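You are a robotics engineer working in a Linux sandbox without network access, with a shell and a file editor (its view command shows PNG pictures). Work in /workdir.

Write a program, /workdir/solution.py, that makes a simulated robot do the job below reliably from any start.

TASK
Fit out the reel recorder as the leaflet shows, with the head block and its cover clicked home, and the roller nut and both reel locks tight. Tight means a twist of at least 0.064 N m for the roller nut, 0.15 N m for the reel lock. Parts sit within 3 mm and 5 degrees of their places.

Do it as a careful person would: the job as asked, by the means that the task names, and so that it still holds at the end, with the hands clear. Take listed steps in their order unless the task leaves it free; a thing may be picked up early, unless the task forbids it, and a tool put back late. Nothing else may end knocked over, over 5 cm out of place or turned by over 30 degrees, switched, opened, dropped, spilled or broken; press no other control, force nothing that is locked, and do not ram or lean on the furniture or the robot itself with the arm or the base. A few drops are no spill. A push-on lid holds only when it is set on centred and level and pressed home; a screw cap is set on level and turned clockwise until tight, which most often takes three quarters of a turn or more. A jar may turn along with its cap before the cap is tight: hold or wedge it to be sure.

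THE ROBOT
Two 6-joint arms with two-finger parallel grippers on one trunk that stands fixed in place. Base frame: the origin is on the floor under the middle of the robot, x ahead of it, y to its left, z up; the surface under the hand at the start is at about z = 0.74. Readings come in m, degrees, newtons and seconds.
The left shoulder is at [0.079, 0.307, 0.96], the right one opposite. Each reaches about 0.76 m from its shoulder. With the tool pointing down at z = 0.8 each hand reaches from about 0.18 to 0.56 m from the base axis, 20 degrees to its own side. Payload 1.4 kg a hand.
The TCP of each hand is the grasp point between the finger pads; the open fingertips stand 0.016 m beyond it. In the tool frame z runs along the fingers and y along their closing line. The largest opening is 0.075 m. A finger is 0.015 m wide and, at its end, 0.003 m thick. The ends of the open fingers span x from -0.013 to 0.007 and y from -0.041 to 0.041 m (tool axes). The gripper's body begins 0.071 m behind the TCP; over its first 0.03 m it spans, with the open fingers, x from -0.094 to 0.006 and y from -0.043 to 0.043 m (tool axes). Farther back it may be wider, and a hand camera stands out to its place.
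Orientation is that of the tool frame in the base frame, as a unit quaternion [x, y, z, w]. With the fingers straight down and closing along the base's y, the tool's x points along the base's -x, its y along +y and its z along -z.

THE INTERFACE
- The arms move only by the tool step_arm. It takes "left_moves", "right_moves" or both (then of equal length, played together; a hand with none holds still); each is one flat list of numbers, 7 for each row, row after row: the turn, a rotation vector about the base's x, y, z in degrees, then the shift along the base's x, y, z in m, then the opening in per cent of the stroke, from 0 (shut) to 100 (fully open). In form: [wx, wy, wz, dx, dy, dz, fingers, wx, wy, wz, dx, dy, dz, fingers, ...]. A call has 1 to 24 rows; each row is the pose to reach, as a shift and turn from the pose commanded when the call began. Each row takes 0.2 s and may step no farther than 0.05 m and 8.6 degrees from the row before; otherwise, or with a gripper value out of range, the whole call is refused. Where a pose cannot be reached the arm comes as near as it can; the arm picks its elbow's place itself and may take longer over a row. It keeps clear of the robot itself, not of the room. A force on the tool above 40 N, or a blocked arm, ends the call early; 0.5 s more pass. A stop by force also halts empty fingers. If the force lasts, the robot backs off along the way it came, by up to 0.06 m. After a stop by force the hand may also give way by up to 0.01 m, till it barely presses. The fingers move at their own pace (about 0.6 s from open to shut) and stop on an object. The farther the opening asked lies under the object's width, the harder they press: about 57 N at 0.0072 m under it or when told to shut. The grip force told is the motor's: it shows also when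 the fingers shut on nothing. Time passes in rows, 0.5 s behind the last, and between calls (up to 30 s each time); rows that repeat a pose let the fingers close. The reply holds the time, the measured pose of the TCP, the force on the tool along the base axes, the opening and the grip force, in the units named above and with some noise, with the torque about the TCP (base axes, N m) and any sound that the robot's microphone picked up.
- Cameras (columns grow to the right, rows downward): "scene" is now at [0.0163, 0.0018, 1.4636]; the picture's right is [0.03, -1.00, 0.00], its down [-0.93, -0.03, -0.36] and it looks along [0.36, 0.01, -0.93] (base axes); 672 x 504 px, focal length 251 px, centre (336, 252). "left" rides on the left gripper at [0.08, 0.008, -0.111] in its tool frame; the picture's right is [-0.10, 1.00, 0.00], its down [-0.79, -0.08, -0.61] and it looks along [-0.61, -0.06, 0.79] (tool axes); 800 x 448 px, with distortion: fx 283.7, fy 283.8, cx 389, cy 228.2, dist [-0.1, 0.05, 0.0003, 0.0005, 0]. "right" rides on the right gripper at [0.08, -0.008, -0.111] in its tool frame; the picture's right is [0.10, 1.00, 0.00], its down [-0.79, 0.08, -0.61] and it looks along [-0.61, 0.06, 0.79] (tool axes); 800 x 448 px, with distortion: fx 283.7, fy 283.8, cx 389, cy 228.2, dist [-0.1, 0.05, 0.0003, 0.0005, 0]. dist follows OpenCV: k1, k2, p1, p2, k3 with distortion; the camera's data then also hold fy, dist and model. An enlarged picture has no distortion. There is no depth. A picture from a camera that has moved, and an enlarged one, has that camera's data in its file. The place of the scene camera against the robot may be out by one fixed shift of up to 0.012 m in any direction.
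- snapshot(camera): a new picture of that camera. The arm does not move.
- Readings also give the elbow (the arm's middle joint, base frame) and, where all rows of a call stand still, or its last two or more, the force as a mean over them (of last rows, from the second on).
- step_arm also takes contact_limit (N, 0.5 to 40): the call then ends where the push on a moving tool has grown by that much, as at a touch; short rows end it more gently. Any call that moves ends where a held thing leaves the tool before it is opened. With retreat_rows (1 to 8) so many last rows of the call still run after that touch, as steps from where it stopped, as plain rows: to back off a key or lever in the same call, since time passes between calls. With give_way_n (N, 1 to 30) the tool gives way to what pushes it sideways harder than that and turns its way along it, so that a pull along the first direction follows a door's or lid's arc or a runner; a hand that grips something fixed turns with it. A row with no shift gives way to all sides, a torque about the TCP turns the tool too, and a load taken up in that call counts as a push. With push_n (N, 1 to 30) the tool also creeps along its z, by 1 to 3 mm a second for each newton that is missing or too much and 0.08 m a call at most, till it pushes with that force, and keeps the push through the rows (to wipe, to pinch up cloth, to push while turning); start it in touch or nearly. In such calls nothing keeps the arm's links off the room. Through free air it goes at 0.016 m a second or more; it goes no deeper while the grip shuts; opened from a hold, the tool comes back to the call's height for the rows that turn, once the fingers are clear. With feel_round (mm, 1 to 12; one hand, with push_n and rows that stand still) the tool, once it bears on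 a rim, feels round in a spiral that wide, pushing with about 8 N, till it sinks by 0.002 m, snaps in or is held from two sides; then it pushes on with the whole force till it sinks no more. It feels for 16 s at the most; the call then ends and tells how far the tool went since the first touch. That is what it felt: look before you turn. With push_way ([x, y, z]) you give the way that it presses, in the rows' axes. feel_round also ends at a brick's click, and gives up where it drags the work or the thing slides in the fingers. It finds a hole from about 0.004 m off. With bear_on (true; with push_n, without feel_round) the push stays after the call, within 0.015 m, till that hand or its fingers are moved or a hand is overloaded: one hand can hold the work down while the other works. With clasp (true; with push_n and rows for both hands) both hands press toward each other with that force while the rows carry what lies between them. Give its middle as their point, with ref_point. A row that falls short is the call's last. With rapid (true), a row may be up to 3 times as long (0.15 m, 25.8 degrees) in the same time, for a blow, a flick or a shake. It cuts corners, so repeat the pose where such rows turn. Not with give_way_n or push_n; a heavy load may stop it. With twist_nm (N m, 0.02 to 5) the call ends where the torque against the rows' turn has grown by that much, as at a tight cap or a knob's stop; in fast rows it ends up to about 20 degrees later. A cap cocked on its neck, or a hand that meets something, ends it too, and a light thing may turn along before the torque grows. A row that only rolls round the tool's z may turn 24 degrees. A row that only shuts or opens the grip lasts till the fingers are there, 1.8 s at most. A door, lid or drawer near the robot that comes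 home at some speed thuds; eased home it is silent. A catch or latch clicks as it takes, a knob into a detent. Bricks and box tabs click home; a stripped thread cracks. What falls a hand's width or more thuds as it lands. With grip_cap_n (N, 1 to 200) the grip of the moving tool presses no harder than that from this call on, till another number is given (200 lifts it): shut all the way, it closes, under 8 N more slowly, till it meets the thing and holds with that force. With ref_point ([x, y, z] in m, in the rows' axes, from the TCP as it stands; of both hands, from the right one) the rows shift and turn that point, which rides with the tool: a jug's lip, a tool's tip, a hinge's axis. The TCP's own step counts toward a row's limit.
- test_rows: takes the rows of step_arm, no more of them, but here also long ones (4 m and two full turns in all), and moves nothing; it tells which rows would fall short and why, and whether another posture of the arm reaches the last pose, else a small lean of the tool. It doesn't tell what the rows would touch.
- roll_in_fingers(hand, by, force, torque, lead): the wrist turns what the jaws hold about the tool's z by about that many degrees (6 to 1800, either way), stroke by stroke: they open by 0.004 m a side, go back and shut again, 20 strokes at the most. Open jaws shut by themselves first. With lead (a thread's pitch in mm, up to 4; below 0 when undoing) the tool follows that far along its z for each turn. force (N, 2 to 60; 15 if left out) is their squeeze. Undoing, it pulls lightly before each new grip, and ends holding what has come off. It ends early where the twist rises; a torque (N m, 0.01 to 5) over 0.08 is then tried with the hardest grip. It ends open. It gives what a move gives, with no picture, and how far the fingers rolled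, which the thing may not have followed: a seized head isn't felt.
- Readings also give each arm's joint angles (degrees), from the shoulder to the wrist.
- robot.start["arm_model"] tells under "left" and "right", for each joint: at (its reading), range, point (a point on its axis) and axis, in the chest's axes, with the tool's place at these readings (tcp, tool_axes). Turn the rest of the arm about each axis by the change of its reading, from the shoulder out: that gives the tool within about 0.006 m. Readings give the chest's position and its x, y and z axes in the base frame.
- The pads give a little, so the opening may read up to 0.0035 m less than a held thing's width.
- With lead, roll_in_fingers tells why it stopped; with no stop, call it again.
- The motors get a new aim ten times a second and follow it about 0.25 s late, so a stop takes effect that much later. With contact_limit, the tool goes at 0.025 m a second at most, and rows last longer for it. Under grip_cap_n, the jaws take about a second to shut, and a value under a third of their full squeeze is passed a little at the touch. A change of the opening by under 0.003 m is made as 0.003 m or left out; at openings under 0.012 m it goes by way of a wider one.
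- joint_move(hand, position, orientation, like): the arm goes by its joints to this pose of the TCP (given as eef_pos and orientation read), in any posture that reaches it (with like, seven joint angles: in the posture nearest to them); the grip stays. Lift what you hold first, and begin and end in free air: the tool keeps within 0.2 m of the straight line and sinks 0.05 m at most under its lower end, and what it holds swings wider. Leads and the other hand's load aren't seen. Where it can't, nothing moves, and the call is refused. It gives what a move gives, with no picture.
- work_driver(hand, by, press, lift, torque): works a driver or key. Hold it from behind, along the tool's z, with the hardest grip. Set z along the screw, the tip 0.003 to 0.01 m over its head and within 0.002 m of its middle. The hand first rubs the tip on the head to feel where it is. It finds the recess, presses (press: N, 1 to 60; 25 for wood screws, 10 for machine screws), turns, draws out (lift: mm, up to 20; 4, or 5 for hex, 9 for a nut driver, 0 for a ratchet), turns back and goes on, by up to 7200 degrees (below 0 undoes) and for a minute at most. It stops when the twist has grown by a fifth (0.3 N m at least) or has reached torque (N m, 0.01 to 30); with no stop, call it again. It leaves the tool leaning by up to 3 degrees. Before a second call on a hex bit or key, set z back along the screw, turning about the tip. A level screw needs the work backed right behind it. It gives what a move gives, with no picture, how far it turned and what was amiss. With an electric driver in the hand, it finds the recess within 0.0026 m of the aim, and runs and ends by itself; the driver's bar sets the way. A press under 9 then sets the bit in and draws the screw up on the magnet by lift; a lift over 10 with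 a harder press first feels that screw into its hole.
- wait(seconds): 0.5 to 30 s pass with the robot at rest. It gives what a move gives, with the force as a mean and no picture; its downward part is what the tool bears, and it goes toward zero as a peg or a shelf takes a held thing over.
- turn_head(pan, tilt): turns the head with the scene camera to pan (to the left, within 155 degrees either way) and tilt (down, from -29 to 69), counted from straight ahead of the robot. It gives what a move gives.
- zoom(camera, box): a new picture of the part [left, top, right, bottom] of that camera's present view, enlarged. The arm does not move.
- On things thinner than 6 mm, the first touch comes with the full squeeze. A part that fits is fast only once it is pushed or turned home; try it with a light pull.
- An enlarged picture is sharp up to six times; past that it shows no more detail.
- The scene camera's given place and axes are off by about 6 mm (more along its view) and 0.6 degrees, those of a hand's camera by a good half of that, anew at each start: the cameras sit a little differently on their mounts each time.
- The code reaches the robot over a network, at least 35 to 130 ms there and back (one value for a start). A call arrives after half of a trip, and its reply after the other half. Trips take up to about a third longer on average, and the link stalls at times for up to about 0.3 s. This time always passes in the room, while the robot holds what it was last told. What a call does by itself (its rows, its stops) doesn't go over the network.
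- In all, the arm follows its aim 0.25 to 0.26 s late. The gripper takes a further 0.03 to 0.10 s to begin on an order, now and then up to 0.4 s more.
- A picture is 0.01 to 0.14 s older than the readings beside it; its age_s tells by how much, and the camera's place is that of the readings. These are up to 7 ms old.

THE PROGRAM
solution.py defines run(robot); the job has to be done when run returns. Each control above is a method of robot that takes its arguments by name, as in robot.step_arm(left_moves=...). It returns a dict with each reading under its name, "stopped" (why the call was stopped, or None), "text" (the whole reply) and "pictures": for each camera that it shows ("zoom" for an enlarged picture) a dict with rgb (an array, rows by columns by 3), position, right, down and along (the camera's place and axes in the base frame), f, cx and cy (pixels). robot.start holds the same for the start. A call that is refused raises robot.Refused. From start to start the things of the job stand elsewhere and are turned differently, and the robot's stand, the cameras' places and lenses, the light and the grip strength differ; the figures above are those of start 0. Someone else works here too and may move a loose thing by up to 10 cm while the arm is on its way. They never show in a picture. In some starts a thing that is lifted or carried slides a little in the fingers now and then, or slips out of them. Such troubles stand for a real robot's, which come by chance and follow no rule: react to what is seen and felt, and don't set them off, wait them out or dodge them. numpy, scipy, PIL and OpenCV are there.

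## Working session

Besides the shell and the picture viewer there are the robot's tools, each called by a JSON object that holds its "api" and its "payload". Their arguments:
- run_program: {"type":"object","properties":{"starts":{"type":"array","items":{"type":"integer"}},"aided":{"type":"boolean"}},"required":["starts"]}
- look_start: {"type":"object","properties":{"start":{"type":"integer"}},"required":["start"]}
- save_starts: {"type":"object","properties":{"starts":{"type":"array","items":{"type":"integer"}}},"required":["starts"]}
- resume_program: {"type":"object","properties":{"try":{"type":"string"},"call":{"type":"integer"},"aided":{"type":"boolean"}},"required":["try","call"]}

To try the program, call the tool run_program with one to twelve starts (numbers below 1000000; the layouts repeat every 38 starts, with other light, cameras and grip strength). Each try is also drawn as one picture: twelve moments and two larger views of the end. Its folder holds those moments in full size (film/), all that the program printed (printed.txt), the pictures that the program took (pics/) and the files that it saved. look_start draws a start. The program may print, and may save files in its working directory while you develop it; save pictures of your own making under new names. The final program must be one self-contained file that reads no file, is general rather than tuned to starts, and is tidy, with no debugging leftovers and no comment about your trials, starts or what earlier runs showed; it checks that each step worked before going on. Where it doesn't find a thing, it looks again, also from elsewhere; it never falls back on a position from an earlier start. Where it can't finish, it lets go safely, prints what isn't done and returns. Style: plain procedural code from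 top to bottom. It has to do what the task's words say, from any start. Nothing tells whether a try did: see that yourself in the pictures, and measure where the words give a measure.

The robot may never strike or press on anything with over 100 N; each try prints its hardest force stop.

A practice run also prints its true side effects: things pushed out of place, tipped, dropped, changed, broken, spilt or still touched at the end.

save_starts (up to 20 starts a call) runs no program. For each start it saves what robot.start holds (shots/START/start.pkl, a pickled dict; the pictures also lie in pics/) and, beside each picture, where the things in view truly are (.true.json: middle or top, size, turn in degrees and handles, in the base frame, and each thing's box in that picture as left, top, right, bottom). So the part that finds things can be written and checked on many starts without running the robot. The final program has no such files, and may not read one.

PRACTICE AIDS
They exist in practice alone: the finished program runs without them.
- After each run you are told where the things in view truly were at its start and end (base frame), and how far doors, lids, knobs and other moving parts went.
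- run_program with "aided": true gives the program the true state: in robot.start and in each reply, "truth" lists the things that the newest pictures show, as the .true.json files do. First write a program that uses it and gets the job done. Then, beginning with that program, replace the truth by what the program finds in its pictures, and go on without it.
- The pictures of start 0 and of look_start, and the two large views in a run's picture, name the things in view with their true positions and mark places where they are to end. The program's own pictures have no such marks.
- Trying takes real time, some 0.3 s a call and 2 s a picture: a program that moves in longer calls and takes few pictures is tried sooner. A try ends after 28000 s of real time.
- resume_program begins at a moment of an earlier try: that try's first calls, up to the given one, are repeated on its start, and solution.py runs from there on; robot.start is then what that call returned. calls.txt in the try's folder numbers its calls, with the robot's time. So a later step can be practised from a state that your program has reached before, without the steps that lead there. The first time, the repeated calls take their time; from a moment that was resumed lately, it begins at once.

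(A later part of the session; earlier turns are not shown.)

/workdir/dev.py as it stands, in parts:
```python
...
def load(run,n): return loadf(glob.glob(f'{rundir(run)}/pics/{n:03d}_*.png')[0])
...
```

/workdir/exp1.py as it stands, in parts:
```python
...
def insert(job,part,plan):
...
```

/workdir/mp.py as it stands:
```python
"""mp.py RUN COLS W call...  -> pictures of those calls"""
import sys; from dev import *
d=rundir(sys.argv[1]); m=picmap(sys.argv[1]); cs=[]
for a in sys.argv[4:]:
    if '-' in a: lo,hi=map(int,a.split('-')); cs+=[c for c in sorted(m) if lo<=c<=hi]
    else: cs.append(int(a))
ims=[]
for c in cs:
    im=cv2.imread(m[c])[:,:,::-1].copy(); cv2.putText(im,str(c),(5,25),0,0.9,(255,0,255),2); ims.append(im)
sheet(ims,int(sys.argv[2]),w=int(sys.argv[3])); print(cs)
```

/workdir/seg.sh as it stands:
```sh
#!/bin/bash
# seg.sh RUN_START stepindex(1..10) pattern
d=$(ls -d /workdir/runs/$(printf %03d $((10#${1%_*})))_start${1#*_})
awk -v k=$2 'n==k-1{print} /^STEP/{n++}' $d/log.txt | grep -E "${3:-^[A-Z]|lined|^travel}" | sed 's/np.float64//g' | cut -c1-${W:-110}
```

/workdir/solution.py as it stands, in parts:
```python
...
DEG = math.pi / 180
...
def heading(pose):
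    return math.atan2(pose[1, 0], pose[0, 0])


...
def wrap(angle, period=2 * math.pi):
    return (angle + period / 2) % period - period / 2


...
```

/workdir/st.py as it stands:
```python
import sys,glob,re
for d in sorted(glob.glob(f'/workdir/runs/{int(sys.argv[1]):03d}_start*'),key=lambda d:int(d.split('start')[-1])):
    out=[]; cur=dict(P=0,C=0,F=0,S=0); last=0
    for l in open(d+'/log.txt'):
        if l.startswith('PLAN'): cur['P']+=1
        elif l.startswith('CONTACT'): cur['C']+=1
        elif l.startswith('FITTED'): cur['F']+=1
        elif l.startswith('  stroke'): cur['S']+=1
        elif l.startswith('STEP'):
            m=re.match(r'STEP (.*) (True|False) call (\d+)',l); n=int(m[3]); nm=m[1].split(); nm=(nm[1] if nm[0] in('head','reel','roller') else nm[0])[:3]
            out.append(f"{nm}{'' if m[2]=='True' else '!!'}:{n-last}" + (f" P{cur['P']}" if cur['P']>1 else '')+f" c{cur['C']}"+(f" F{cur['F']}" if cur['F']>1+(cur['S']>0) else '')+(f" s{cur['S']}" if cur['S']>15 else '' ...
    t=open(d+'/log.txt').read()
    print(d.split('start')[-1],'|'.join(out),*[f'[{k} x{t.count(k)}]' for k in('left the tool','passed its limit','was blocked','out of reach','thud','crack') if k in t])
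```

{"api": "run_program", "payload": {"starts": [57,40,43,44,46,48,52,53,56,39,42,49]}}

```text
start 57: the program ran to its end; ended at 1703 s after 968 calls; force stops 0; side effects: none; picture: runs/025_start57/film.png
truly, at the start (base frame, m): reel recorder middle [0.406, 0.183, 0.79], turned -91.0 degrees; guide roller middle [0.604, 0.613, 0.748], turned 54.0 degrees; guide roller middle [0.352, -0.189, 0.748], turned 109.0 degrees; rubber pinch roller middle [0.483, 0.405, 0.746], turned 111.0 degrees; red tape reel middle [0.334, -0.076, 0.746], turned -8.0 degrees; empty blue reel middle [0.339, 0.443, 0.746], turned -106.0 degrees; head block middle [0.569, 0.274, 0.749], turned -150.0 degrees; head cover middle [0.555, -0.084, 0.756], turned 18.0 degrees; roller nut middle [0.535, -0.157, 0.747], turned 133.0 degrees; reel lock middle [0.495, 0.641, 0.749], turned -172.0 degrees; reel lock middle [0.431, -0.265, 0.749], turned -170.0 degrees
truly, at the end (base frame, m): reel recorder middle [0.406, 0.183, 0.79], turned -91.0 degrees; guide roller middle [0.346, 0.3, 0.822], turned -96.0 degrees; guide roller middle [0.343, 0.068, 0.822], turned 50.0 degrees; rubber pinch roller middle [0.331, 0.124, 0.82], turned 14.0 degrees; red tape reel middle [0.449, 0.259, 0.822], turned 92.0 degrees; empty blue reel middle [0.448, 0.106, 0.822], turned -90.0 degrees; head cover middle [0.341, 0.212, 0.826], turned 89.0 degrees; roller nut middle [0.332, 0.124, 0.833], turned 137.0 degrees; reel lock middle [0.45, 0.259, 0.837], turned -150.0 degrees; reel lock middle [0.447, 0.107, 0.837], turned -134.0 degrees
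All parts are fitted.

start 40: the program ran to its end; ended at 1545 s after 893 calls; force stops 0; side effects: none; picture: runs/025_start40/film.png
truly, at the start (base frame, m): reel recorder middle [0.361, 0.02, 0.79], turned -90.0 degrees; guide roller middle [0.265, 0.331, 0.748], turned -139.0 degrees; guide roller middle [0.456, -0.426, 0.748], turned -131.0 degrees; rubber pinch roller middle [0.335, 0.402, 0.746], turned 122.0 degrees; red tape reel middle [0.441, -0.24, 0.746], turned -58.0 degrees; empty blue reel middle [0.42, 0.258, 0.746], turned -96.0 degrees; head block middle [0.535, 0.401, 0.749], turned -86.0 degrees; head cover middle [0.363, -0.51, 0.756], turned 48.0 degrees; reel lock middle [0.542, 0.193, 0.749], turned 113.0 degrees; reel lock middle [0.633, -0.391, 0.749], turned -51.0 degrees
truly, at the end (base frame, m): reel recorder middle [0.361, 0.02, 0.79], turned -90.0 degrees; guide roller middle [0.299, 0.136, 0.822], turned -167.0 degrees; guide roller middle [0.3, -0.097, 0.822], turned -161.0 degrees; rubber pinch roller middle [0.287, -0.041, 0.82], turned 114.0 degrees; red tape reel middle [0.403, 0.096, 0.822], turned -89.0 degrees; empty blue reel middle [0.404, -0.056, 0.822], turned 155.0 degrees; head cover middle [0.295, 0.047, 0.826], turned 90.0 degrees; roller nut middle [0.288, -0.041, 0.833], turned -161.0 degrees; reel lock middle [0.403, 0.096, 0.837], turned 69.0 degrees; reel lock middle [0.404, -0.056, 0.837], turned 104.0 degrees
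All parts are fitted.

start 43: the program ran to its end; ended at 1986 s after 1157 calls; force stops 0; side effects: none; picture: runs/025_start43/film.png
truly, at the start (base frame, m): reel recorder middle [0.463, 0.099, 0.79], turned -93.0 degrees; guide roller middle [0.575, 0.458, 0.748], turned 18.0 degrees; guide roller middle [0.648, -0.31, 0.748], turned 60.0 degrees; rubber pinch roller middle [0.436, 0.651, 0.746], turned 0.0 degrees; red tape reel middle [0.45, -0.168, 0.746], turned -48.0 degrees; empty blue reel middle [0.508, 0.358, 0.746], turned -86.0 degrees; head block middle [0.658, 0.372, 0.749], turned 94.0 degrees; head cover middle [0.747, -0.222, 0.756], turned -69.0 degrees; roller nut middle [0.398, -0.353, 0.747], turned 48.0 degrees; reel lock middle [0.639, 0.298, 0.749], turned -71.0 degrees; reel lock middle [0.552, -0.322, 0.749], turned -133.0 degrees
truly, at the end (base frame, m): reel recorder middle [0.463, 0.099, 0.79], turned -93.0 degrees; guide roller middle [0.408, 0.219, 0.822], turned 43.0 degrees; guide roller middle [0.395, -0.013, 0.822], turned 40.0 degrees; rubber pinch roller middle [0.386, 0.044, 0.82], turned -19.0 degrees; red tape reel middle [0.509, 0.173, 0.822], turned -90.0 degrees; empty blue reel middle [0.501, 0.021, 0.822], turned -89.0 degrees; head cover middle [0.399, 0.131, 0.826], turned 87.0 degrees; roller nut middle [0.386, 0.043, 0.833], turned 66.0 degrees; reel lock middle [0.51, 0.173, 0.837], turned -47.0 degrees; reel lock middle [0.501, 0.021, 0.837], turned -119.0 degrees
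All parts are fitted.

start 44: the program ran to its end; ended at 1611 s after 902 calls; force stops 0; side effects: none; picture: runs/025_start44/film.png
truly, at the start (base frame, m): reel recorder middle [0.345, -0.023, 0.79], turned 174.0 degrees; guide roller middle [0.55, 0.428, 0.748], turned -37.0 degrees; guide roller middle [0.573, 0.016, 0.748], turned 110.0 degrees; rubber pinch roller middle [0.602, 0.426, 0.746], turned 116.0 degrees; red tape reel middle [0.371, -0.283, 0.746], turned -42.0 degrees; empty blue reel middle [0.595, 0.231, 0.746], turned 56.0 degrees; head block middle [0.304, 0.307, 0.749], turned 153.0 degrees; head cover middle [0.373, -0.436, 0.756], turned 117.0 degrees; roller nut middle [0.492, -0.25, 0.747], turned 1.0 degrees; reel lock middle [0.39, 0.284, 0.749], turned 54.0 degrees; reel lock middle [0.477, -0.404, 0.749], turned -2.0 degrees; recorder leaflet middle [0.709, -0.097, 0.873], turned -90.0 degrees
truly, at the end (base frame, m): reel recorder middle [0.345, -0.024, 0.79], turned 174.0 degrees; guide roller middle [0.466, 0.026, 0.822], turned -29.0 degrees; guide roller middle [0.236, 0.05, 0.822], turned 45.0 degrees; rubber pinch roller middle [0.293, 0.057, 0.82], turned -7.0 degrees; red tape reel middle [0.415, -0.073, 0.822], turned -4.0 degrees; empty blue reel middle [0.264, -0.057, 0.822], turned -8.0 degrees; head cover middle [0.379, 0.039, 0.826], turned 174.0 degrees; roller nut middle [0.293, 0.056, 0.833], turned 119.0 degrees; reel lock middle [0.265, -0.057, 0.837], turned 64.0 degrees; reel lock middle [0.416, -0.073, 0.837], turned -56.0 degrees
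All parts are fitted.

start 46: the program ran to its end; ended at 1684 s after 967 calls; force stops 0; side effects: none; picture: runs/025_start46/film.png
truly, at the start (base frame, m): reel recorder middle [0.32, 0.021, 0.79], turned -82.0 degrees; guide roller middle [0.567, 0.479, 0.748], turned 6.0 degrees; guide roller middle [0.205, -0.211, 0.748], turned -81.0 degrees; rubber pinch roller middle [0.568, 0.416, 0.746], turned -50.0 degrees; red tape reel middle [0.425, -0.247, 0.746], turned 179.0 degrees; empty blue reel middle [0.396, 0.359, 0.746], turned -27.0 degrees; head block middle [0.249, 0.316, 0.749], turned 155.0 degrees; head cover middle [0.298, -0.244, 0.756], turned -4.0 degrees; roller nut middle [0.41, -0.421, 0.747], turned -55.0 degrees; reel lock middle [0.297, 0.546, 0.749], turned -126.0 degrees; reel lock middle [0.576, -0.175, 0.749], turned -22.0 degrees
truly, at the end (base frame, m): reel recorder middle [0.32, 0.021, 0.79], turned -82.0 degrees; guide roller middle [0.243, 0.128, 0.822], turned -98.0 degrees; guide roller middle [0.274, -0.103, 0.822], turned -126.0 degrees; rubber pinch roller middle [0.254, -0.048, 0.82], turned -56.0 degrees; red tape reel middle [0.351, 0.101, 0.822], turned 95.0 degrees; empty blue reel middle [0.371, -0.049, 0.822], turned -85.0 degrees; head cover middle [0.25, 0.04, 0.826], turned 98.0 degrees; roller nut middle [0.254, -0.048, 0.833], turned -57.0 degrees; reel lock middle [0.351, 0.102, 0.837], turned -139.0 degrees; reel lock middle [0.371, -0.049, 0.837], turned -65.0 degrees
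All parts are fitted.

start 48: the program ran to its end; ended at 1750 s after 962 calls; force stops 0; side effects: none; picture: runs/025_start48/film.png
truly, at the start (base frame, m): reel recorder middle [0.389, 0.096, 0.79], turned 176.0 degrees; guide roller middle [0.374, 0.531, 0.748], turned -148.0 degrees; guide roller middle [0.403, -0.398, 0.748], turned -100.0 degrees; rubber pinch roller middle [0.315, 0.609, 0.746], turned -177.0 degrees; red tape reel middle [0.373, -0.183, 0.746], turned -90.0 degrees; empty blue reel middle [0.324, 0.356, 0.746], turned 144.0 degrees; head block middle [0.591, 0.472, 0.749], turned -70.0 degrees; head cover middle [0.237, -0.286, 0.756], turned -92.0 degrees; roller nut middle [0.295, -0.072, 0.747], turned -143.0 degrees; reel lock middle [0.381, 0.586, 0.749], turned 150.0 degrees; reel lock middle [0.537, -0.283, 0.749], turned -54.0 degrees
truly, at the end (base frame, m): reel recorder middle [0.389, 0.096, 0.79], turned 176.0 degrees; guide roller middle [0.509, 0.15, 0.822], turned 172.0 degrees; guide roller middle [0.278, 0.166, 0.822], turned -14.0 degrees; rubber pinch roller middle [0.335, 0.174, 0.82], turned -155.0 degrees; red tape reel middle [0.462, 0.048, 0.822], turned 178.0 degrees; empty blue reel middle [0.31, 0.059, 0.822], turned -1.0 degrees; head cover middle [0.422, 0.16, 0.826], turned -4.0 degrees; roller nut middle [0.335, 0.174, 0.833], turned 8.0 degrees; reel lock middle [0.462, 0.049, 0.837], turned 139.0 degrees; reel lock middle [0.311, 0.059, 0.837], turned -63.0 degrees
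All parts are fitted.

start 52: the program ran to its end; ended at 1671 s after 1006 calls; force stops 0; side effects: none; picture: runs/025_start52/film.png
truly, at the start (base frame, m): reel recorder middle [0.411, 0.011, 0.79], turned -85.0 degrees; guide roller middle [0.482, 0.22, 0.748], turned 46.0 degrees; guide roller middle [0.25, -0.217, 0.748], turned -70.0 degrees; rubber pinch roller middle [0.344, 0.215, 0.746], turned -64.0 degrees; red tape reel middle [0.456, -0.256, 0.746], turned -84.0 degrees; empty blue reel middle [0.492, 0.41, 0.746], turned 50.0 degrees; head block middle [0.291, 0.4, 0.749], turned -78.0 degrees; head cover middle [0.388, -0.385, 0.756], turned 129.0 degrees; roller nut middle [0.659, -0.333, 0.747], turned -69.0 degrees; reel lock middle [0.296, 0.498, 0.749], turned -117.0 degrees; reel lock middle [0.473, -0.419, 0.749], turned 40.0 degrees
truly, at the end (base frame, m): reel recorder middle [0.411, 0.011, 0.79], turned -85.0 degrees; guide roller middle [0.34, 0.122, 0.822], turned 40.0 degrees; guide roller middle [0.358, -0.109, 0.822], turned -48.0 degrees; rubber pinch roller middle [0.342, -0.054, 0.82], turned -70.0 degrees; red tape reel middle [0.446, 0.09, 0.822], turned -87.0 degrees; empty blue reel middle [0.458, -0.061, 0.822], turned 98.0 degrees; head cover middle [0.343, 0.034, 0.826], turned -85.0 degrees; roller nut middle [0.342, -0.054, 0.833], turned 9.0 degrees; reel lock middle [0.447, 0.09, 0.837], turned -130.0 degrees; reel lock middle [0.459, -0.061, 0.837], turned 2.0 degrees
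All parts are fitted.

start 53: the program ran to its end; ended at 1771 s after 1046 calls; force stops 0; side effects: none; picture: runs/025_start53/film.png
truly, at the start (base frame, m): reel recorder middle [0.391, 0.116, 0.79], turned 16.0 degrees; guide roller middle [0.531, 0.528, 0.748], turned -98.0 degrees; guide roller middle [0.32, -0.222, 0.748], turned 56.0 degrees; rubber pinch roller middle [0.424, 0.322, 0.746], turned -10.0 degrees; red tape reel middle [0.503, -0.217, 0.746], turned 101.0 degrees; empty blue reel middle [0.558, 0.388, 0.746], turned 103.0 degrees; head block middle [0.534, 0.587, 0.749], turned -177.0 degrees; head cover middle [0.669, -0.338, 0.756], turned -148.0 degrees; roller nut middle [0.533, -0.32, 0.747], turned 100.0 degrees; reel lock middle [0.272, 0.407, 0.749], turned 69.0 degrees; reel lock middle [0.288, -0.121, 0.749], turned 147.0 degrees
truly, at the end (base frame, m): reel recorder middle [0.391, 0.116, 0.79], turned 16.0 degrees; guide roller middle [0.519, 0.088, 0.822], turned -92.0 degrees; guide roller middle [0.297, 0.024, 0.822], turned 13.0 degrees; rubber pinch roller middle [0.469, 0.062, 0.82], turned 78.0 degrees; red tape reel middle [0.306, 0.135, 0.822], turned -165.0 degrees; empty blue reel middle [0.452, 0.177, 0.822], turned 14.0 degrees; head cover middle [0.382, 0.044, 0.826], turned -164.0 degrees; roller nut middle [0.469, 0.061, 0.833], turned 138.0 degrees; reel lock middle [0.306, 0.135, 0.837], turned 16.0 degrees; reel lock middle [0.453, 0.177, 0.837], turned 139.0 degrees
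All parts are fitted.

start 56: the program ran to its end; ended at 2080 s after 1180 calls; force stops 0; side effects: none; picture: runs/025_start56/film.png
truly, at the start (base frame, m): reel recorder middle [0.506, -0.059, 0.79], turned -90.0 degrees; guide roller middle [0.579, 0.249, 0.748], turned 175.0 degrees; guide roller middle [0.564, -0.321, 0.748], turned -1.0 degrees; rubber pinch roller middle [0.781, 0.329, 0.746], turned -164.0 degrees; red tape reel middle [0.56, -0.485, 0.746], turned 46.0 degrees; empty blue reel middle [0.438, 0.21, 0.746], turned -45.0 degrees; head block middle [0.451, 0.445, 0.749], turned -19.0 degrees; head cover middle [0.778, -0.29, 0.756], turned -116.0 degrees; roller nut middle [0.334, -0.212, 0.747], turned 155.0 degrees; reel lock middle [0.556, 0.373, 0.749], turned 114.0 degrees; reel lock middle [0.426, -0.349, 0.749], turned 55.0 degrees
truly, at the end (base frame, m): reel recorder middle [0.506, -0.059, 0.79], turned -90.0 degrees; guide roller middle [0.444, 0.057, 0.822], turned -147.0 degrees; guide roller middle [0.445, -0.175, 0.822], turned 34.0 degrees; rubber pinch roller middle [0.432, -0.119, 0.82], turned -154.0 degrees; red tape reel middle [0.548, 0.017, 0.822], turned 99.0 degrees; empty blue reel middle [0.549, -0.134, 0.822], turned -89.0 degrees; head cover middle [0.44, -0.031, 0.826], turned -89.0 degrees; roller nut middle [0.433, -0.119, 0.833], turned 83.0 degrees; reel lock middle [0.548, 0.017, 0.837], turned 63.0 degrees; reel lock middle [0.549, -0.135, 0.837], turned 14.0 degrees
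All parts are fitted.

start 39: the program ran to its end; ended at 1738 s after 952 calls; force stops 0; side effects: none; picture: runs/025_start39/film.png
truly, at the start (base frame, m): reel recorder middle [0.409, 0.069, 0.79], turned 10.0 degrees; guide roller middle [0.47, 0.251, 0.748], turned -162.0 degrees; guide roller middle [0.428, -0.335, 0.748], turned -169.0 degrees; rubber pinch roller middle [0.604, 0.251, 0.746], turned -121.0 degrees; red tape reel middle [0.354, -0.198, 0.746], turned 99.0 degrees; empty blue reel middle [0.343, 0.37, 0.746], turned 106.0 degrees; head block middle [0.587, 0.325, 0.749], turned 143.0 degrees; head cover middle [0.509, -0.341, 0.756], turned -170.0 degrees; roller nut middle [0.63, -0.158, 0.747], turned 147.0 degrees; reel lock middle [0.599, 0.613, 0.749], turned -39.0 degrees; reel lock middle [0.454, -0.454, 0.749], turned 151.0 degrees
truly, at the end (base frame, m): reel recorder middle [0.409, 0.069, 0.79], turned 10.0 degrees; guide roller middle [0.533, 0.027, 0.822], turned -166.0 degrees; guide roller middle [0.305, -0.012, 0.822], turned 157.0 degrees; rubber pinch roller middle [0.48, 0.006, 0.82], turned -171.0 degrees; red tape reel middle [0.326, 0.097, 0.822], turned -172.0 degrees; empty blue reel middle [0.476, 0.123, 0.822], turned 7.0 degrees; head cover middle [0.393, -0.001, 0.826], turned -170.0 degrees; roller nut middle [0.481, 0.006, 0.833], turned 158.0 degrees; reel lock middle [0.477, 0.123, 0.837], turned -106.0 degrees; reel lock middle [0.327, 0.097, 0.837], turned 162.0 degrees
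All parts are fitted.

start 42: the program ran to its end; ended at 1735 s after 993 calls; force stops 0; side effects: none; picture: runs/025_start42/film.png
truly, at the start (base frame, m): reel recorder middle [0.425, 0.26, 0.79], turned -90.0 degrees; guide roller middle [0.305, 0.475, 0.748], turned -114.0 degrees; guide roller middle [0.351, -0.114, 0.748], turned -69.0 degrees; rubber pinch roller middle [0.57, 0.563, 0.746], turned 129.0 degrees; red tape reel middle [0.473, 0.001, 0.746], turned -99.0 degrees; empty blue reel middle [0.456, 0.506, 0.746], turned -9.0 degrees; head block middle [0.483, 0.693, 0.749], turned 136.0 degrees; head cover middle [0.444, -0.19, 0.756], turned 15.0 degrees; roller nut middle [0.604, 0.183, 0.747], turned 71.0 degrees; reel lock middle [0.412, 0.704, 0.749], turned 169.0 degrees; reel lock middle [0.296, 0.045, 0.749], turned 31.0 degrees
truly, at the end (base frame, m): reel recorder middle [0.425, 0.26, 0.79], turned -90.0 degrees; guide roller middle [0.363, 0.376, 0.822], turned -85.0 degrees; guide roller middle [0.363, 0.144, 0.822], turned 40.0 degrees; rubber pinch roller middle [0.351, 0.2, 0.82], turned 147.0 degrees; red tape reel middle [0.467, 0.336, 0.822], turned -88.0 degrees; empty blue reel middle [0.467, 0.184, 0.822], turned -103.0 degrees; head cover middle [0.359, 0.288, 0.826], turned -90.0 degrees; roller nut middle [0.351, 0.2, 0.833], turned 152.0 degrees; reel lock middle [0.467, 0.184, 0.837], turned 157.0 degrees; reel lock middle [0.467, 0.336, 0.837], turned 0.0 degrees
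All parts are fitted.

start 49: the program ran to its end; ended at 1706 s after 956 calls; force stops 0; side effects: none; picture: runs/025_start49/film.png
truly, at the start (base frame, m): reel recorder middle [0.399, 0.161, 0.79], turned 2.0 degrees; guide roller middle [0.324, 0.645, 0.748], turned 111.0 degrees; guide roller middle [0.501, -0.311, 0.748], turned -90.0 degrees; rubber pinch roller middle [0.335, 0.34, 0.746], turned 67.0 degrees; red tape reel middle [0.509, -0.138, 0.746], turned -94.0 degrees; empty blue reel middle [0.492, 0.371, 0.746], turned -101.0 degrees; head block middle [0.226, 0.518, 0.749], turned -174.0 degrees; head cover middle [0.253, -0.138, 0.756], turned 3.0 degrees; roller nut middle [0.533, 0.001, 0.747], turned -109.0 degrees; reel lock middle [0.521, 0.508, 0.749], turned -127.0 degrees; reel lock middle [0.372, -0.124, 0.749], turned 20.0 degrees
truly, at the end (base frame, m): reel recorder middle [0.399, 0.161, 0.79], turned 2.0 degrees; guide roller middle [0.516, 0.103, 0.822], turned 85.0 degrees; guide roller middle [0.284, 0.096, 0.822], turned -102.0 degrees; rubber pinch roller middle [0.461, 0.089, 0.82], turned 71.0 degrees; red tape reel middle [0.321, 0.201, 0.822], turned 5.0 degrees; empty blue reel middle [0.473, 0.206, 0.822], turned 180.0 degrees; head cover middle [0.373, 0.095, 0.826], turned 2.0 degrees; roller nut middle [0.461, 0.089, 0.833], turned -83.0 degrees; reel lock middle [0.321, 0.201, 0.837], turned 169.0 degrees; reel lock middle [0.473, 0.206, 0.837], turned 106.0 degrees
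All parts are fitted.
```

```bash
cd /workdir; rm -rf src_025; cp -r src src_025; cp solution.py solution_025.py; python3 st.py 25; cat > tmp/ry.py <<'EOF'
import sys; sys.path.insert(0,'/workdir')
from dev import *
for d in sorted(glob.glob(f'/workdir/runs/{int(sys.argv[1]):03d}_start*')):
    f=sorted(glob.glob(d+'/job_*.pkl'),key=lambda f:int(f.split('_')[-1][:-4]))[-1]
    j=pickle.load(open(f,'rb'))
    print(d[-2:],[round(wrap(heading(p.seat),math.pi)/DEG) for p in j['parts'][6:8]],'rec',round(heading(j['recorder'])/DEG),end=' | ')
EOF
python3 tmp/ry.py 25
```

```text
39 gui:95 c2|gui:57 c2|blo:52 c2|cov:54 c2|pin:61 c2|nut:167 c2 s17|red:90 P2 c2|blu:57 c2|loc:151 c2|loc:167 c2
40 gui:98 c2|gui:49 c2|blo:59 c2|cov:60 c2|pin:57 c2|nut:145 c2|red:66 c4|blu:59 c2|loc:149 c2|loc:149 c2
42 gui:135 P3 c2|gui:50 c2|blo:88 P2 c2|cov:93 P2 c2|pin:54 c3|nut:152 c2|red:55 c2|blu:63 c2|loc:152 c2|loc:150 c2
43 gui:102 c2|gui:54 c2|blo:100 P2 c2|cov:93 P2 c2|pin:62 c2|nut:154 c2|red:158 P3 c5|blu:57 c2|loc:170 c3|loc:205 c3 s19
44 gui:98 c2|gui:80 c1 F3|blo:53 c2|cov:58 c2|pin:51 c2|nut:149 c2|red:62 c2|blu:56 c2|loc:144 c2|loc:149 c2
46 gui:102 c2|gui:92 c1 F3|blo:83 P2 c2|cov:56 c2|pin:70 c2|nut:143 c2|red:52 c2|blu:56 c2|loc:155 c2|loc:156 c2
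48 gui:120 P2 c2|gui:53 c2|blo:58 c2|cov:101 P3 c2|pin:57 c3|nut:146 c2|red:60 c2|blu:57 c2|loc:155 c2|loc:154 c2
49 gui:96 c2|gui:62 c2|blo:64 c2|cov:54 c2|pin:49 c2|nut:175 c2 F4|red:97 c4|blu:60 c2|loc:148 c2|loc:150 c2
52 gui:106 c2|gui:55 c2|blo:61 c2|cov:99 c3|pin:72 c3|nut:151 c2|red:71 c2|blu:95 P2 c2|loc:150 c2|loc:144 c2 [left the tool x1] [thud x1]
53 gui:96 c2|gui:56 c2|blo:134 c8|cov:86 P2 c2|pin:52 c2|nut:187 c2 F4|red:76 P2 c2|blu:58 c2|loc:141 c2|loc:159 c2
56 gui:108 c2|gui:73 P2 c2|blo:69 c2|cov:91 P2 c2|pin:162 P4 c2|nut:146 c2|red:98 c3|blu:85 P2 c2|loc:188 c2 s22|loc:158 c2 s17
57 gui:131 P2 c2|gui:53 c2|blo:60 c2|cov:55 c2|pin:68 P2 c2|nut:154 c2|red:66 c2|blu:68 c2|loc:153 c2|loc:159 c2 [out of reach x1]
39 [0, -1] rec 10 | 40 [-1, 0] rec -90 | 42 [0, 0] rec -90 | 43 [0, 0] rec -94 | 44 [0, 1] rec 174 | 46 [0, 0] rec -81 | 48 [0, 0] rec 176 | 49 [0, 0] rec 4 | 52 [0, 0] rec -85 | 53 [0, 0] rec 19 | 56 [0, 0] rec -90 | 57 [0, 0] rec -91 | 
```

View /workdir/runs/025_start40/film.png

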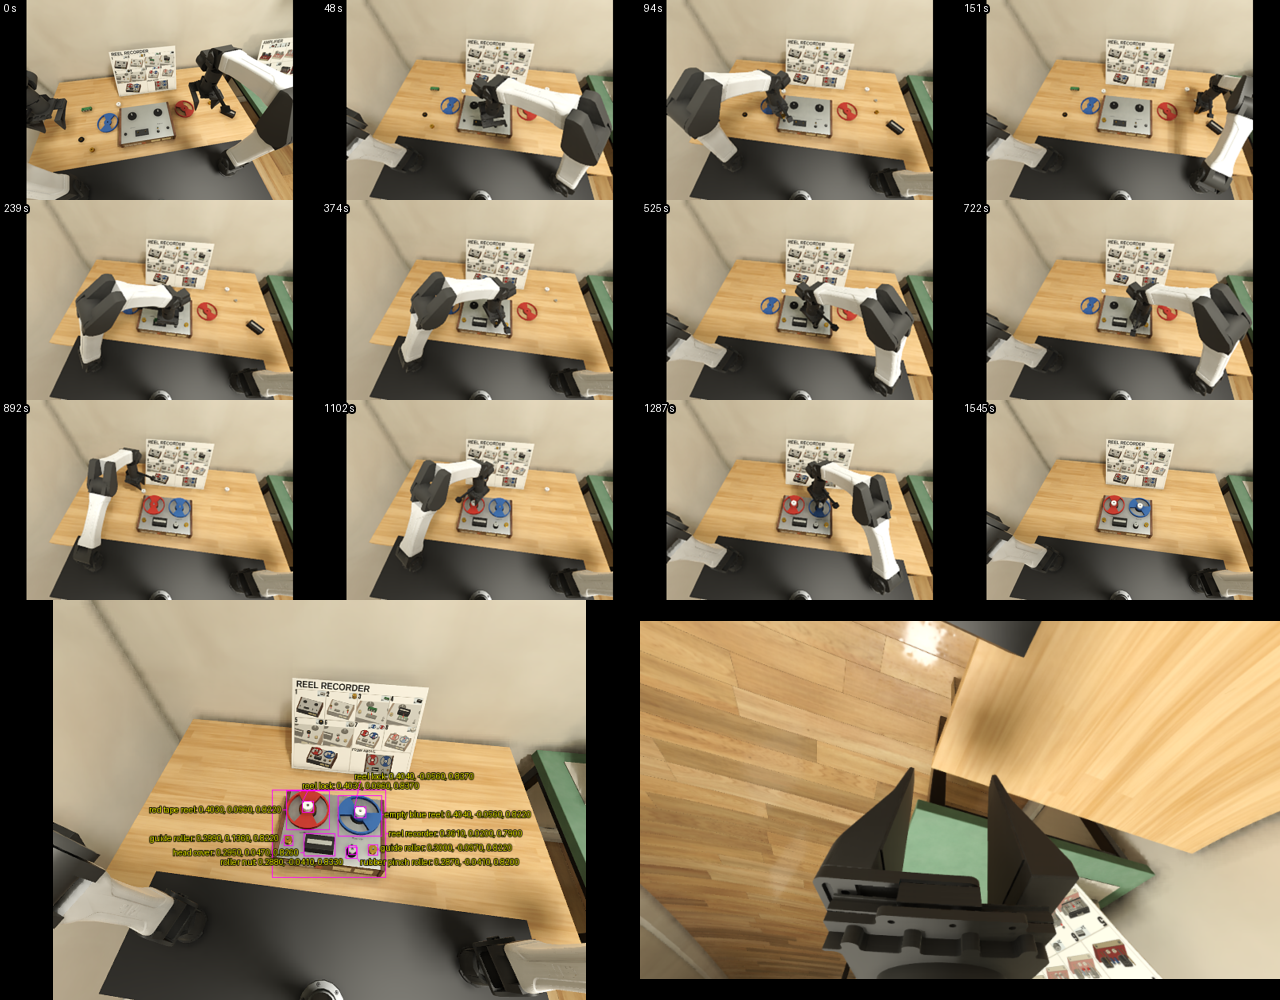

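```bash
cd /workdir; W=120 ./seg.sh 25_40 10 '^[A-Z]|stroke|snapshot' | sed 's/stopped in.*: the torque.*/TQ/' | cut -c1-110 | tail -32
```

```text
  pic 206 (call 747) snapshot {'camera': 'right'}
  pic 208 (call 751) snapshot {'camera': 'right'}
  pic 210 (call 760) snapshot {'camera': 'right'}
  pic 212 (call 764) snapshot {'camera': 'right'}
  pic 214 (call 767) snapshot {'camera': 'right'}
  pic 215 (call 770) snapshot {'camera': 'right'}
  pic 216 (call 773) snapshot {'camera': 'right'}
CONTACT reel lock [ 3.72 -1.48  1.99  0.03 -0.84 -0.04]
SPOT [0. 0.] [0. 0.]
  pic 218 (call 779) snapshot {'camera': 'right'}
  pic 219 (call 781) snapshot {'camera': 'right'}
  pic 220 (call 783) snapshot {'camera': 'right'}
  pic 221 (call 786) snapshot {'camera': 'right'}
CONTACT reel lock [ 0.39 -0.36 -5.6   1.45 -0.2   0.32]
STROKES right 0 200 9.9
  pic 223 (call 797) snapshot {'camera': 'right'}
FITTED reel lock 0.91 318 [-0.32  0.63  9.01 -0.77 -0.5   0.  ] True
  stroke False turned 200 total 200 [-0.2, 0.08, 0.1] None
  stroke False turned 200 total 399 [-0.06, -0.11, 0.1] None
  stroke False turned 199 total 599 [0.03, -0.23, 0.06] None
  stroke False turned 200 total 799 [-0.11, -0.19, 0.1] None
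  stroke False turned 200 total 998 [-0.11, -0.16, 0.11] None
  stroke False turned 199 total 1198 [-0.14, 0.01, 0.04] None
  stroke False turned 200 total 1398 [-0.24, 0.15, 0.1] None
  stroke False turned 200 total 1598 [-0.37, 0.16, 0.1] None
  stroke False turned 200 total 1798 [-0.19, -0.03, 0.08] None
  stroke False turned 197 total 1995 [0.0, -0.27, 0.06] None
  stroke True turned 165 total 2160 [-0.26, 0.14, -0.26] TQ
  stroke True turned 3 total 2164 [0.08, -0.17, -0.09] TQ
  pic 225 (call 890) snapshot {'camera': 'right'}
FITTED reel lock 0.88 306 [ 0.05  0.63  2.08 -0.66  0.23  0.  ] True
STEP reel lock True call 891 t 1536.5 cpu 80
```

```bash
cd /workdir; for a in "25_44 2" "25_49 6" "25_53 3" "25_56 5" "25_43 7" "25_48 4" "25_42 1" "25_52 4" "25_52 8"; do echo "== $a"; W=125 ./seg.sh $a '^[A-Z]|lying|thud|left the' | grep -v SPOT | sed 's/ lag .* op / op /'; done
```

```text
== 25_44 2
PLAN guide roller left -24 10.8 False call 98
  lying guide roller [(0.61)] 143 match 0.84 [-0.48  0.89  2.65 -0.15  0.14 -0.  ] z 0.7426
  lying guide roller [(0.9)] 255 match 0.9 [ 1.25  2.3   5.97 -2.89  0.55  0.  ] z 0.7486
CONTACT guide roller [ 0.52  0.5  -4.66  0.42 -0.04 -0.72]
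FITTED guide roller 0.91 186 [ 0.25  0.64 11.11 -2.61  1.11 -0.  ] True
PRESS left 0 12.5
FITTED guide roller 0.72 256 [ 0.14 -0.16 -1.02 -0.56  0.64  0.  ] True
FITTED guide roller 0.71 249 [ 0.11 -0.1  -1.14 -0.48  0.42  0.  ] True
STEP guide roller True call 178 t 247.4 cpu 31
== 25_49 6
PLAN roller nut left 24 7.3 False call 325
  lying roller nut [(0.95)] 154 match 0.61 [-0.37  2.87  3.93 -0.1   0.37 -0.  ] z 0.7439
  lying roller nut [(0.89)] 351 match 0.28 [ 0.93 -0.62  0.55 -0.03  0.26  0.  ] z 0.7445
CONTACT roller nut [ 2.27 -0.31  1.55 -0.18 -0.86  0.6 ]
CONTACT roller nut [-0.12  0.48 -4.65  0.85 -0.19  3.21]
STROKES left 6 200 10.8
FITTED roller nut 0.75 264 [-0.11  0.12  6.64 -0.43 -0.9  -0.  ] True
FITTED roller nut 0.72 257 [-0.27  0.18  0.7  -0.88 -0.26 -0.  ] True
STROKES left 0 190 12.6
FITTED roller nut 0.75 297 [ 0.04  0.34  1.34 -2.15 -0.37  0.  ] True
FITTED roller nut 0.77 299 [ 0.    0.37  1.42 -2.07 -0.19 -0.  ] True
STEP roller nut True call 500 t 820.0 cpu 56
== 25_53 3
PLAN head block left 24 5.4 False call 152
  lying head block [(1.0), (0.91)] 314 match 0.72 [-5.6  -3.65  0.   -1.78 -0.29 -0.52] z 0.74
  lying head block [(1.0), (0.91)] 686 match 0.79 [-1.11  1.35  1.33 -1.72 -0.35 -0.21] z 0.7413
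CONTACT head block [ 4.3  -0.31  0.98  0.25 -0.16  0.03]
CONTACT head block [ 0.18  0.37 -0.26  0.5   0.82  0.03]
CONTACT head block [ 3.79 -0.74  1.16 -0.2  -0.79  0.12]
CONTACT head block [-0.52  0.27 -0.83  0.21  0.19 -0.12]
CONTACT head block [-0.52  0.25 -0.91  0.26  0.1  -0.14]
CONTACT head block [ 0.62  0.07 -0.96  0.25 -0.16  0.16]
CONTACT head block [ 0.6   0.06 -1.01  0.11 -0.24  0.17]
CONTACT head block [-0.09 -1.19 -2.35 -0.16  0.07 -0.2 ]
FITTED head block 0.96 592 [-0.35  0.5   0.98  0.27  0.66  0.17] True
STEP head block True call 286 t 367.3 cpu 36
== 25_56 5
PLAN pinch roller left None 20.8 True call 341
  lying pinch roller [(0.92)] 154 match 0.85 [ 0.81 -2.71  2.11 -0.18 -0.35  0.  ] z 0.7421
  lying pinch roller [(0.93)] 257 match 0.68 [-0.69  0.22 -0.09 -0.12 -0.19  0.  ] z 0.742
  lying pinch roller [(0.06)] 140 match 0.0 [-31.09  24.07   0.01   0.    -0.01  -0.  ] z 0.74
PLAN pinch roller left None 19.3 True call 378
  lying pinch roller [(0.96)] 164 match 0.71 [-0.39 -3.59  1.58  0.39 -0.34 -0.  ] z 0.7416
  lying pinch roller [(0.96)] 270 match 0.79 [-0.08 -0.65  0.2   0.95 -0.58  0.  ] z 0.7418
  lying pinch roller [(0.11)] 133 match 0.0 [-24.97  21.49  -0.09   0.    -0.02  -0.  ] z 0.7399
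PLAN pinch roller left None 17.8 True call 413
  lying pinch roller [(0.97)] 155 match 0.76 [-0.6  -3.32  1.5  -0.22 -0.48  0.  ] z 0.7415
  lying pinch roller [(0.97)] 262 match 0.71 [-0.67  0.58  0.3  -0.13 -0.54  0.  ] z 0.7418
  lying pinch roller [(0.15)] 124 match 0.0 [31.41  4.91 -0.47  0.02 -0.03  0.  ] z 0.7395
PLAN pinch roller left 30 8.3 False call 448
  lying pinch roller [(0.96)] 146 match 0.82 [-2.78  0.52  0.57 -0.51  0.01 -0.  ] z 0.7406
  lying pinch roller [(0.95)] 344 match 0.67 [ 0.04  0.44 -0.49 -0.83 -0.54 -0.  ] z 0.7401
CONTACT pinch roller [ 4.25 -0.3   0.94  0.09 -0.48  1.82]
CONTACT pinch roller [ -0.06   1.6  -11.49   1.21   0.63   1.35]
FITTED pinch roller 0.71 256 [ 0.06  0.32 -0.67 -2.2   0.32  0.  ] True
STEP pinch roller True call 503 t 710.2 cpu 123
== 25_43 7
PLAN red reel right 0 12.3 True call 565
  lying red reel [(0.92)] 348 match 0.17 [-0.17 -0.66 -2.7  -0.01  0.41 -4.65] z 0.7373
  lying red reel [(0.86)] 512 match 0.09 [-1.07  1.14  0.27 -0.06  0.14  4.75] z 0.7376
PLAN red reel left 18 4.0 False call 589
  lying red reel [(0.89)] 369 match 0.51 [ 3.23 -1.68  3.17 -0.77  0.39 -0.03] z 0.7432
  lying red reel [(0.79)] 575 match 0.39 [-0.75  0.28  0.07 -0.8   0.62 -4.51] z 0.7432
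PLAN red reel left 18 7.2 False call 620
  lying red reel [(0.89)] 313 match 0.4 [ 1.71 -3.3   3.13 -0.58  0.41 -4.22] z 0.7431
  lying red reel [(0.8)] 470 match 0.23 [-0.89  0.62  0.13 -0.55  0.75  4.55] z 0.7433
CONTACT red reel [ 3.09 -0.    0.39  0.37 -0.91 -0.09]
CONTACT red reel [ 2.88  0.18  0.51  0.94 -0.13 -0.01]
CONTACT red reel [ 0.46  0.25  0.05  1.16  0.53 -0.04]
CONTACT red reel [ 0.59  0.58 -0.44  1.23  0.56 -0.03]
CONTACT red reel [ -0.34   0.14 -10.51   1.67   0.68  -0.02]
FITTED red reel 0.83 430 [-0.22  0.13  0.01 -0.    0.09  0.34] True
STEP red reel True call 723 t 1136.9 cpu 124
== 25_48 4
PLAN head cover left 36 12.0 False call 231
  lying head cover [(0.35)] 236 match 0.34 [17.    6.8  -2.72 -0.   -0.31  1.15] z 0.7373
PLAN head cover right 0 14.5 True call 250
  lying head cover [(0.97)] 292 match 0.82 [ 0.29  4.18 -3.13 -0.08  0.36  0.16] z 0.7369
  lying head cover [(0.9)] 461 match 0.85 [ 0.04  0.1   0.4  -0.24  0.31 -0.16] z 0.7373
PLAN head cover left 6 3.7 False call 274
  lying head cover [(0.92)] 300 match 0.48 [ 5.15  4.03  6.25 -0.24 -0.08 -0.35] z 0.7463
  lying head cover [(0.91)] 461 match 0.61 [ 0.27  1.47  0.62  0.18 -0.17  0.14] z 0.7469
CONTACT head cover [ 3.18 -0.06 -0.41  0.   -0.42 -0.01]
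CONTACT head cover [-0.56  0.33 -4.39  0.16  0.56 -0.17]
FITTED head cover 0.95 426 [-0.12  0.01  0.29  0.09 -0.11  0.12] True
STEP head cover True call 332 t 494.0 cpu 94
== 25_42 1
CALIB left [ 0.44 -0.74  1.68  2.01 -0.26  0.34] [0.15 0.   4.32] 0.94 [410.76 263.4  810.    -0.    -0.   -90.17]
CALIB right [ 1.83 -0.15  0.74  1.39  3.13 -0.94] [-0.06  0.4   0.7 ] 0.9 [410.96 261.64 810.     0.     0.   -89.64]
PLAN guide roller left 0 2.6 False call 45
  lying guide roller [(0.99)] 168 match 0.01 [-2.01 -2.07 12.4  -1.37 -0.65 -0.  ] z 0.7524
PLAN guide roller left 0 2.6 False call 65
  lying guide roller [(0.71)] 171 match 0.34 [ 2.46  3.77 12.4   0.2   0.26  0.  ] z 0.7524
PLAN guide roller left 0 1.1 False call 85
  lying guide roller [(0.81)] 165 match 0.46 [-0.27  3.58  6.3  -1.07 -0.63  0.  ] z 0.7463
  lying guide roller [(0.95)] 337 match 0.05 [ 0.62 -0.21 -0.62 -1.21 -0.8   0.  ] z 0.7457
CONTACT guide roller [ 2.77 -0.45  3.22  0.3  -0.68 -0.01]
CONTACT guide roller [ 0.62 -0.29 -7.66  1.33 -1.03  1.86]
FITTED guide roller 0.59 269 [ 0.32  0.07 -0.78 -0.16  0.72  0.  ] True
STEP guide roller True call 135 t 193.8 cpu 40
== 25_52 4
PLAN head cover right 0 1.5 False call 222
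  lying head cover [(1.0)] 305 match 0.84 [-5.68 -2.86 -1.59 -0.78  0.42  0.3 ] z 0.7384
  lying head cover [(0.91)] 458 match 0.59 [ 0.27 -0.46  0.1  -1.08  0.01  0.13] z 0.7385
CONTACT head cover [ 3.46 -0.33  0.05 -0.13 -0.45 -0.01]
CONTACT head cover [ 2.82 -0.26 -1.49  0.44  0.12  0.26]
CONTACT head cover [-0.51  0.06 -2.62  0.89  0.93  0.32]
FITTED head cover 0.94 423 [ 0.36 -0.17  0.05 -0.94  0.2   0.08] True
STEP head cover True call 321 t 412.7 cpu 39
== 25_52 8
PLAN blue reel left 24 6.0 False call 615
  lying blue reel [(0.92)] 317 match 0.96 [-3.71 -0.58 -2.69  0.11 -0.09  0.34] z 0.7373
  lying blue reel [(0.81)] 464 match 0.27 [-1.05  0.02  0.14  0.41 -0.24  5.28] z 0.7375
[633 t946 l send23] p [505.08 328.59 912.16] op 1.5  hear
PLAN blue reel left 24 5.4 False call 652
  lying blue reel [(0.93)] 318 match 0.96 [-2.12  1.12 -2.82 -0.23 -0.59 -4.34] z 0.7372
  lying blue reel [(0.79)] 465 match 0.35 [-1.    0.21  0.29  0.33 -0.52 -0.89] z 0.7375
CONTACT blue reel [ 3.27  0.7   0.62 -0.04 -1.18  0.12]
CONTACT blue reel [  0.33  -0.76 -12.67   0.6   -1.02   0.19]
FITTED blue reel 0.78 402 [0.2  0.55 0.04 0.04 0.07 0.15] True
STEP blue reel True call 710 t 1030.2 cpu 74
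```

```bash
cd /workdir; python3 mp.py 25_40 2 800 786 797 890 891; W=200 ./seg.sh 25_40 10 '^\[' | tail -22 | head -14 | sed 's/ op .*stopped/ STOP/; s/ op .*//' | cut -c1-150; W=150 ./seg.sh 25_49 6 '^[A-Z]|stroke' | sed 's/stopped in.*: the torque.*/TQ/' | tail -16
```

```text
[786, 797, 890, 891]
[869 t1496 r send3] p [396.66 -55.25 846.18] lag [-0.16 -0.09 -0.1   0.01 -0.   -0.39] F [-0.4, 0.5, 0.1]
[870 t1500 r send16] p [393.94 -54.12 848.86] lag [ 0.26  1.23 -1.06  0.7  -0.41 -2.37] F [-7.6, -6.0, 0.2]
[871 t1503 r send16] p [397.   -54.08 848.02] lag [ 0.09 -1.93  1.05 -0.8  -0.5  -1.19] F [8.5, 5.9, -1.5]
[872 t1505 r send4] p [398.99 -55.86 847.66] lag [-0.2  -1.83  0.94 -0.72  0.56 -0.4 ] F [5.8, 6.2, -0.3]
[873 t1506 r send6] p [398.18 -55.18 846.5 ] lag [-0.1  -0.07 -0.14  0.19  0.11 -0.09] F [-1.3, -0.2, -0.2]
[873 t1506 r gripped0] p [398.18 -55.18 846.5 ] lag [-0.1  -0.07 -0.14  0.19  0.11 -0.09] F [-1.3, -0.2, -0.2]
[874 t1512 r send16] p [398.13 -56.75 845.81] lag [-0.38  1.42 -0.53  0.77  0.12  2.76] F [-3.5, -2.7, 1.2]
[875 t1515 r send16] p [397.29 -55.8  846.04] lag [-1.22 -6.14  9.32 -3.31 -0.22 34.35] F [-2.2, 0.4, 0.3] STOP in row 10 (right hand): the torque gre
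[876 t1516 r send3] p [396.95 -56.87 846.06] lag [ 0.06  0.02 -0.04  0.09  0.13  1.67] F [-3.6, -2.4, -0.6]
[877 t1517 r bearings0] p [396.95 -56.57 846.16] lag [-0.03  0.    0.02  0.01  0.01 -0.01] F [0.1, 0.3, 0.2]
[878 t1520 r send14] p [395.35 -54.88 847.86] lag [ 0.33 -2.07  1.25 -0.99 -0.56 -2.49] F [8.5, 6.7, -0.5]
[879 t1523 r send13] p [397.6  -54.96 848.78] lag [ 0.22 -1.68  0.97 -0.89 -0.55 -0.87] F [6.0, 5.6, -1.1]
[880 t1525 r send4] p [399.26 -57.06 847.87] lag [-0.06 -1.52  0.6  -0.54  0.51 -0.32] F [6.7, 6.0, -1.0]
[881 t1526 r send5] p [397.76 -55.57 847.06] lag [-0.07 -0.17 -0.2   0.04 -0.56  0.02] F [-0.6, -0.5, -0.9]
  stroke False turned 200 total 799 [0.03, 0.21, 0.05] None
  stroke False turned 199 total 998 [-0.07, 0.16, 0.08] None
  stroke False turned 200 total 1198 [-0.11, 0.04, 0.07] None
  stroke False turned 200 total 1398 [-0.21, -0.08, 0.07] None
  stroke False turned 198 total 1596 [-0.16, 0.07, 0.06] None
  stroke False turned 200 total 1796 [-0.23, -0.14, 0.08] None
  stroke True turned 87 total 1883 [-0.14, 0.01, -0.13] TQ
  stroke False turned 199 total 2082 [-0.06, 0.19, 0.08] None
  stroke True turned 99 total 2181 [-0.04, 0.0, -0.21] TQ
FITTED roller nut 0.72 257 [-0.27  0.18  0.7  -0.88 -0.26 -0.  ] True
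STROKES left 0 190 12.6
FITTED roller nut 0.75 297 [ 0.04  0.34  1.34 -2.15 -0.37  0.  ] True
  stroke True turned 4 total 2185 [-0.09, -0.07, -0.17] TQ
  stroke True turned 3 total 2188 [-0.05, 0.08, -0.18] TQ
FITTED roller nut 0.77 299 [ 0.    0.37  1.42 -2.07 -0.19 -0.  ] True
STEP roller nut True call 500 t 820.0 cpu 56
```

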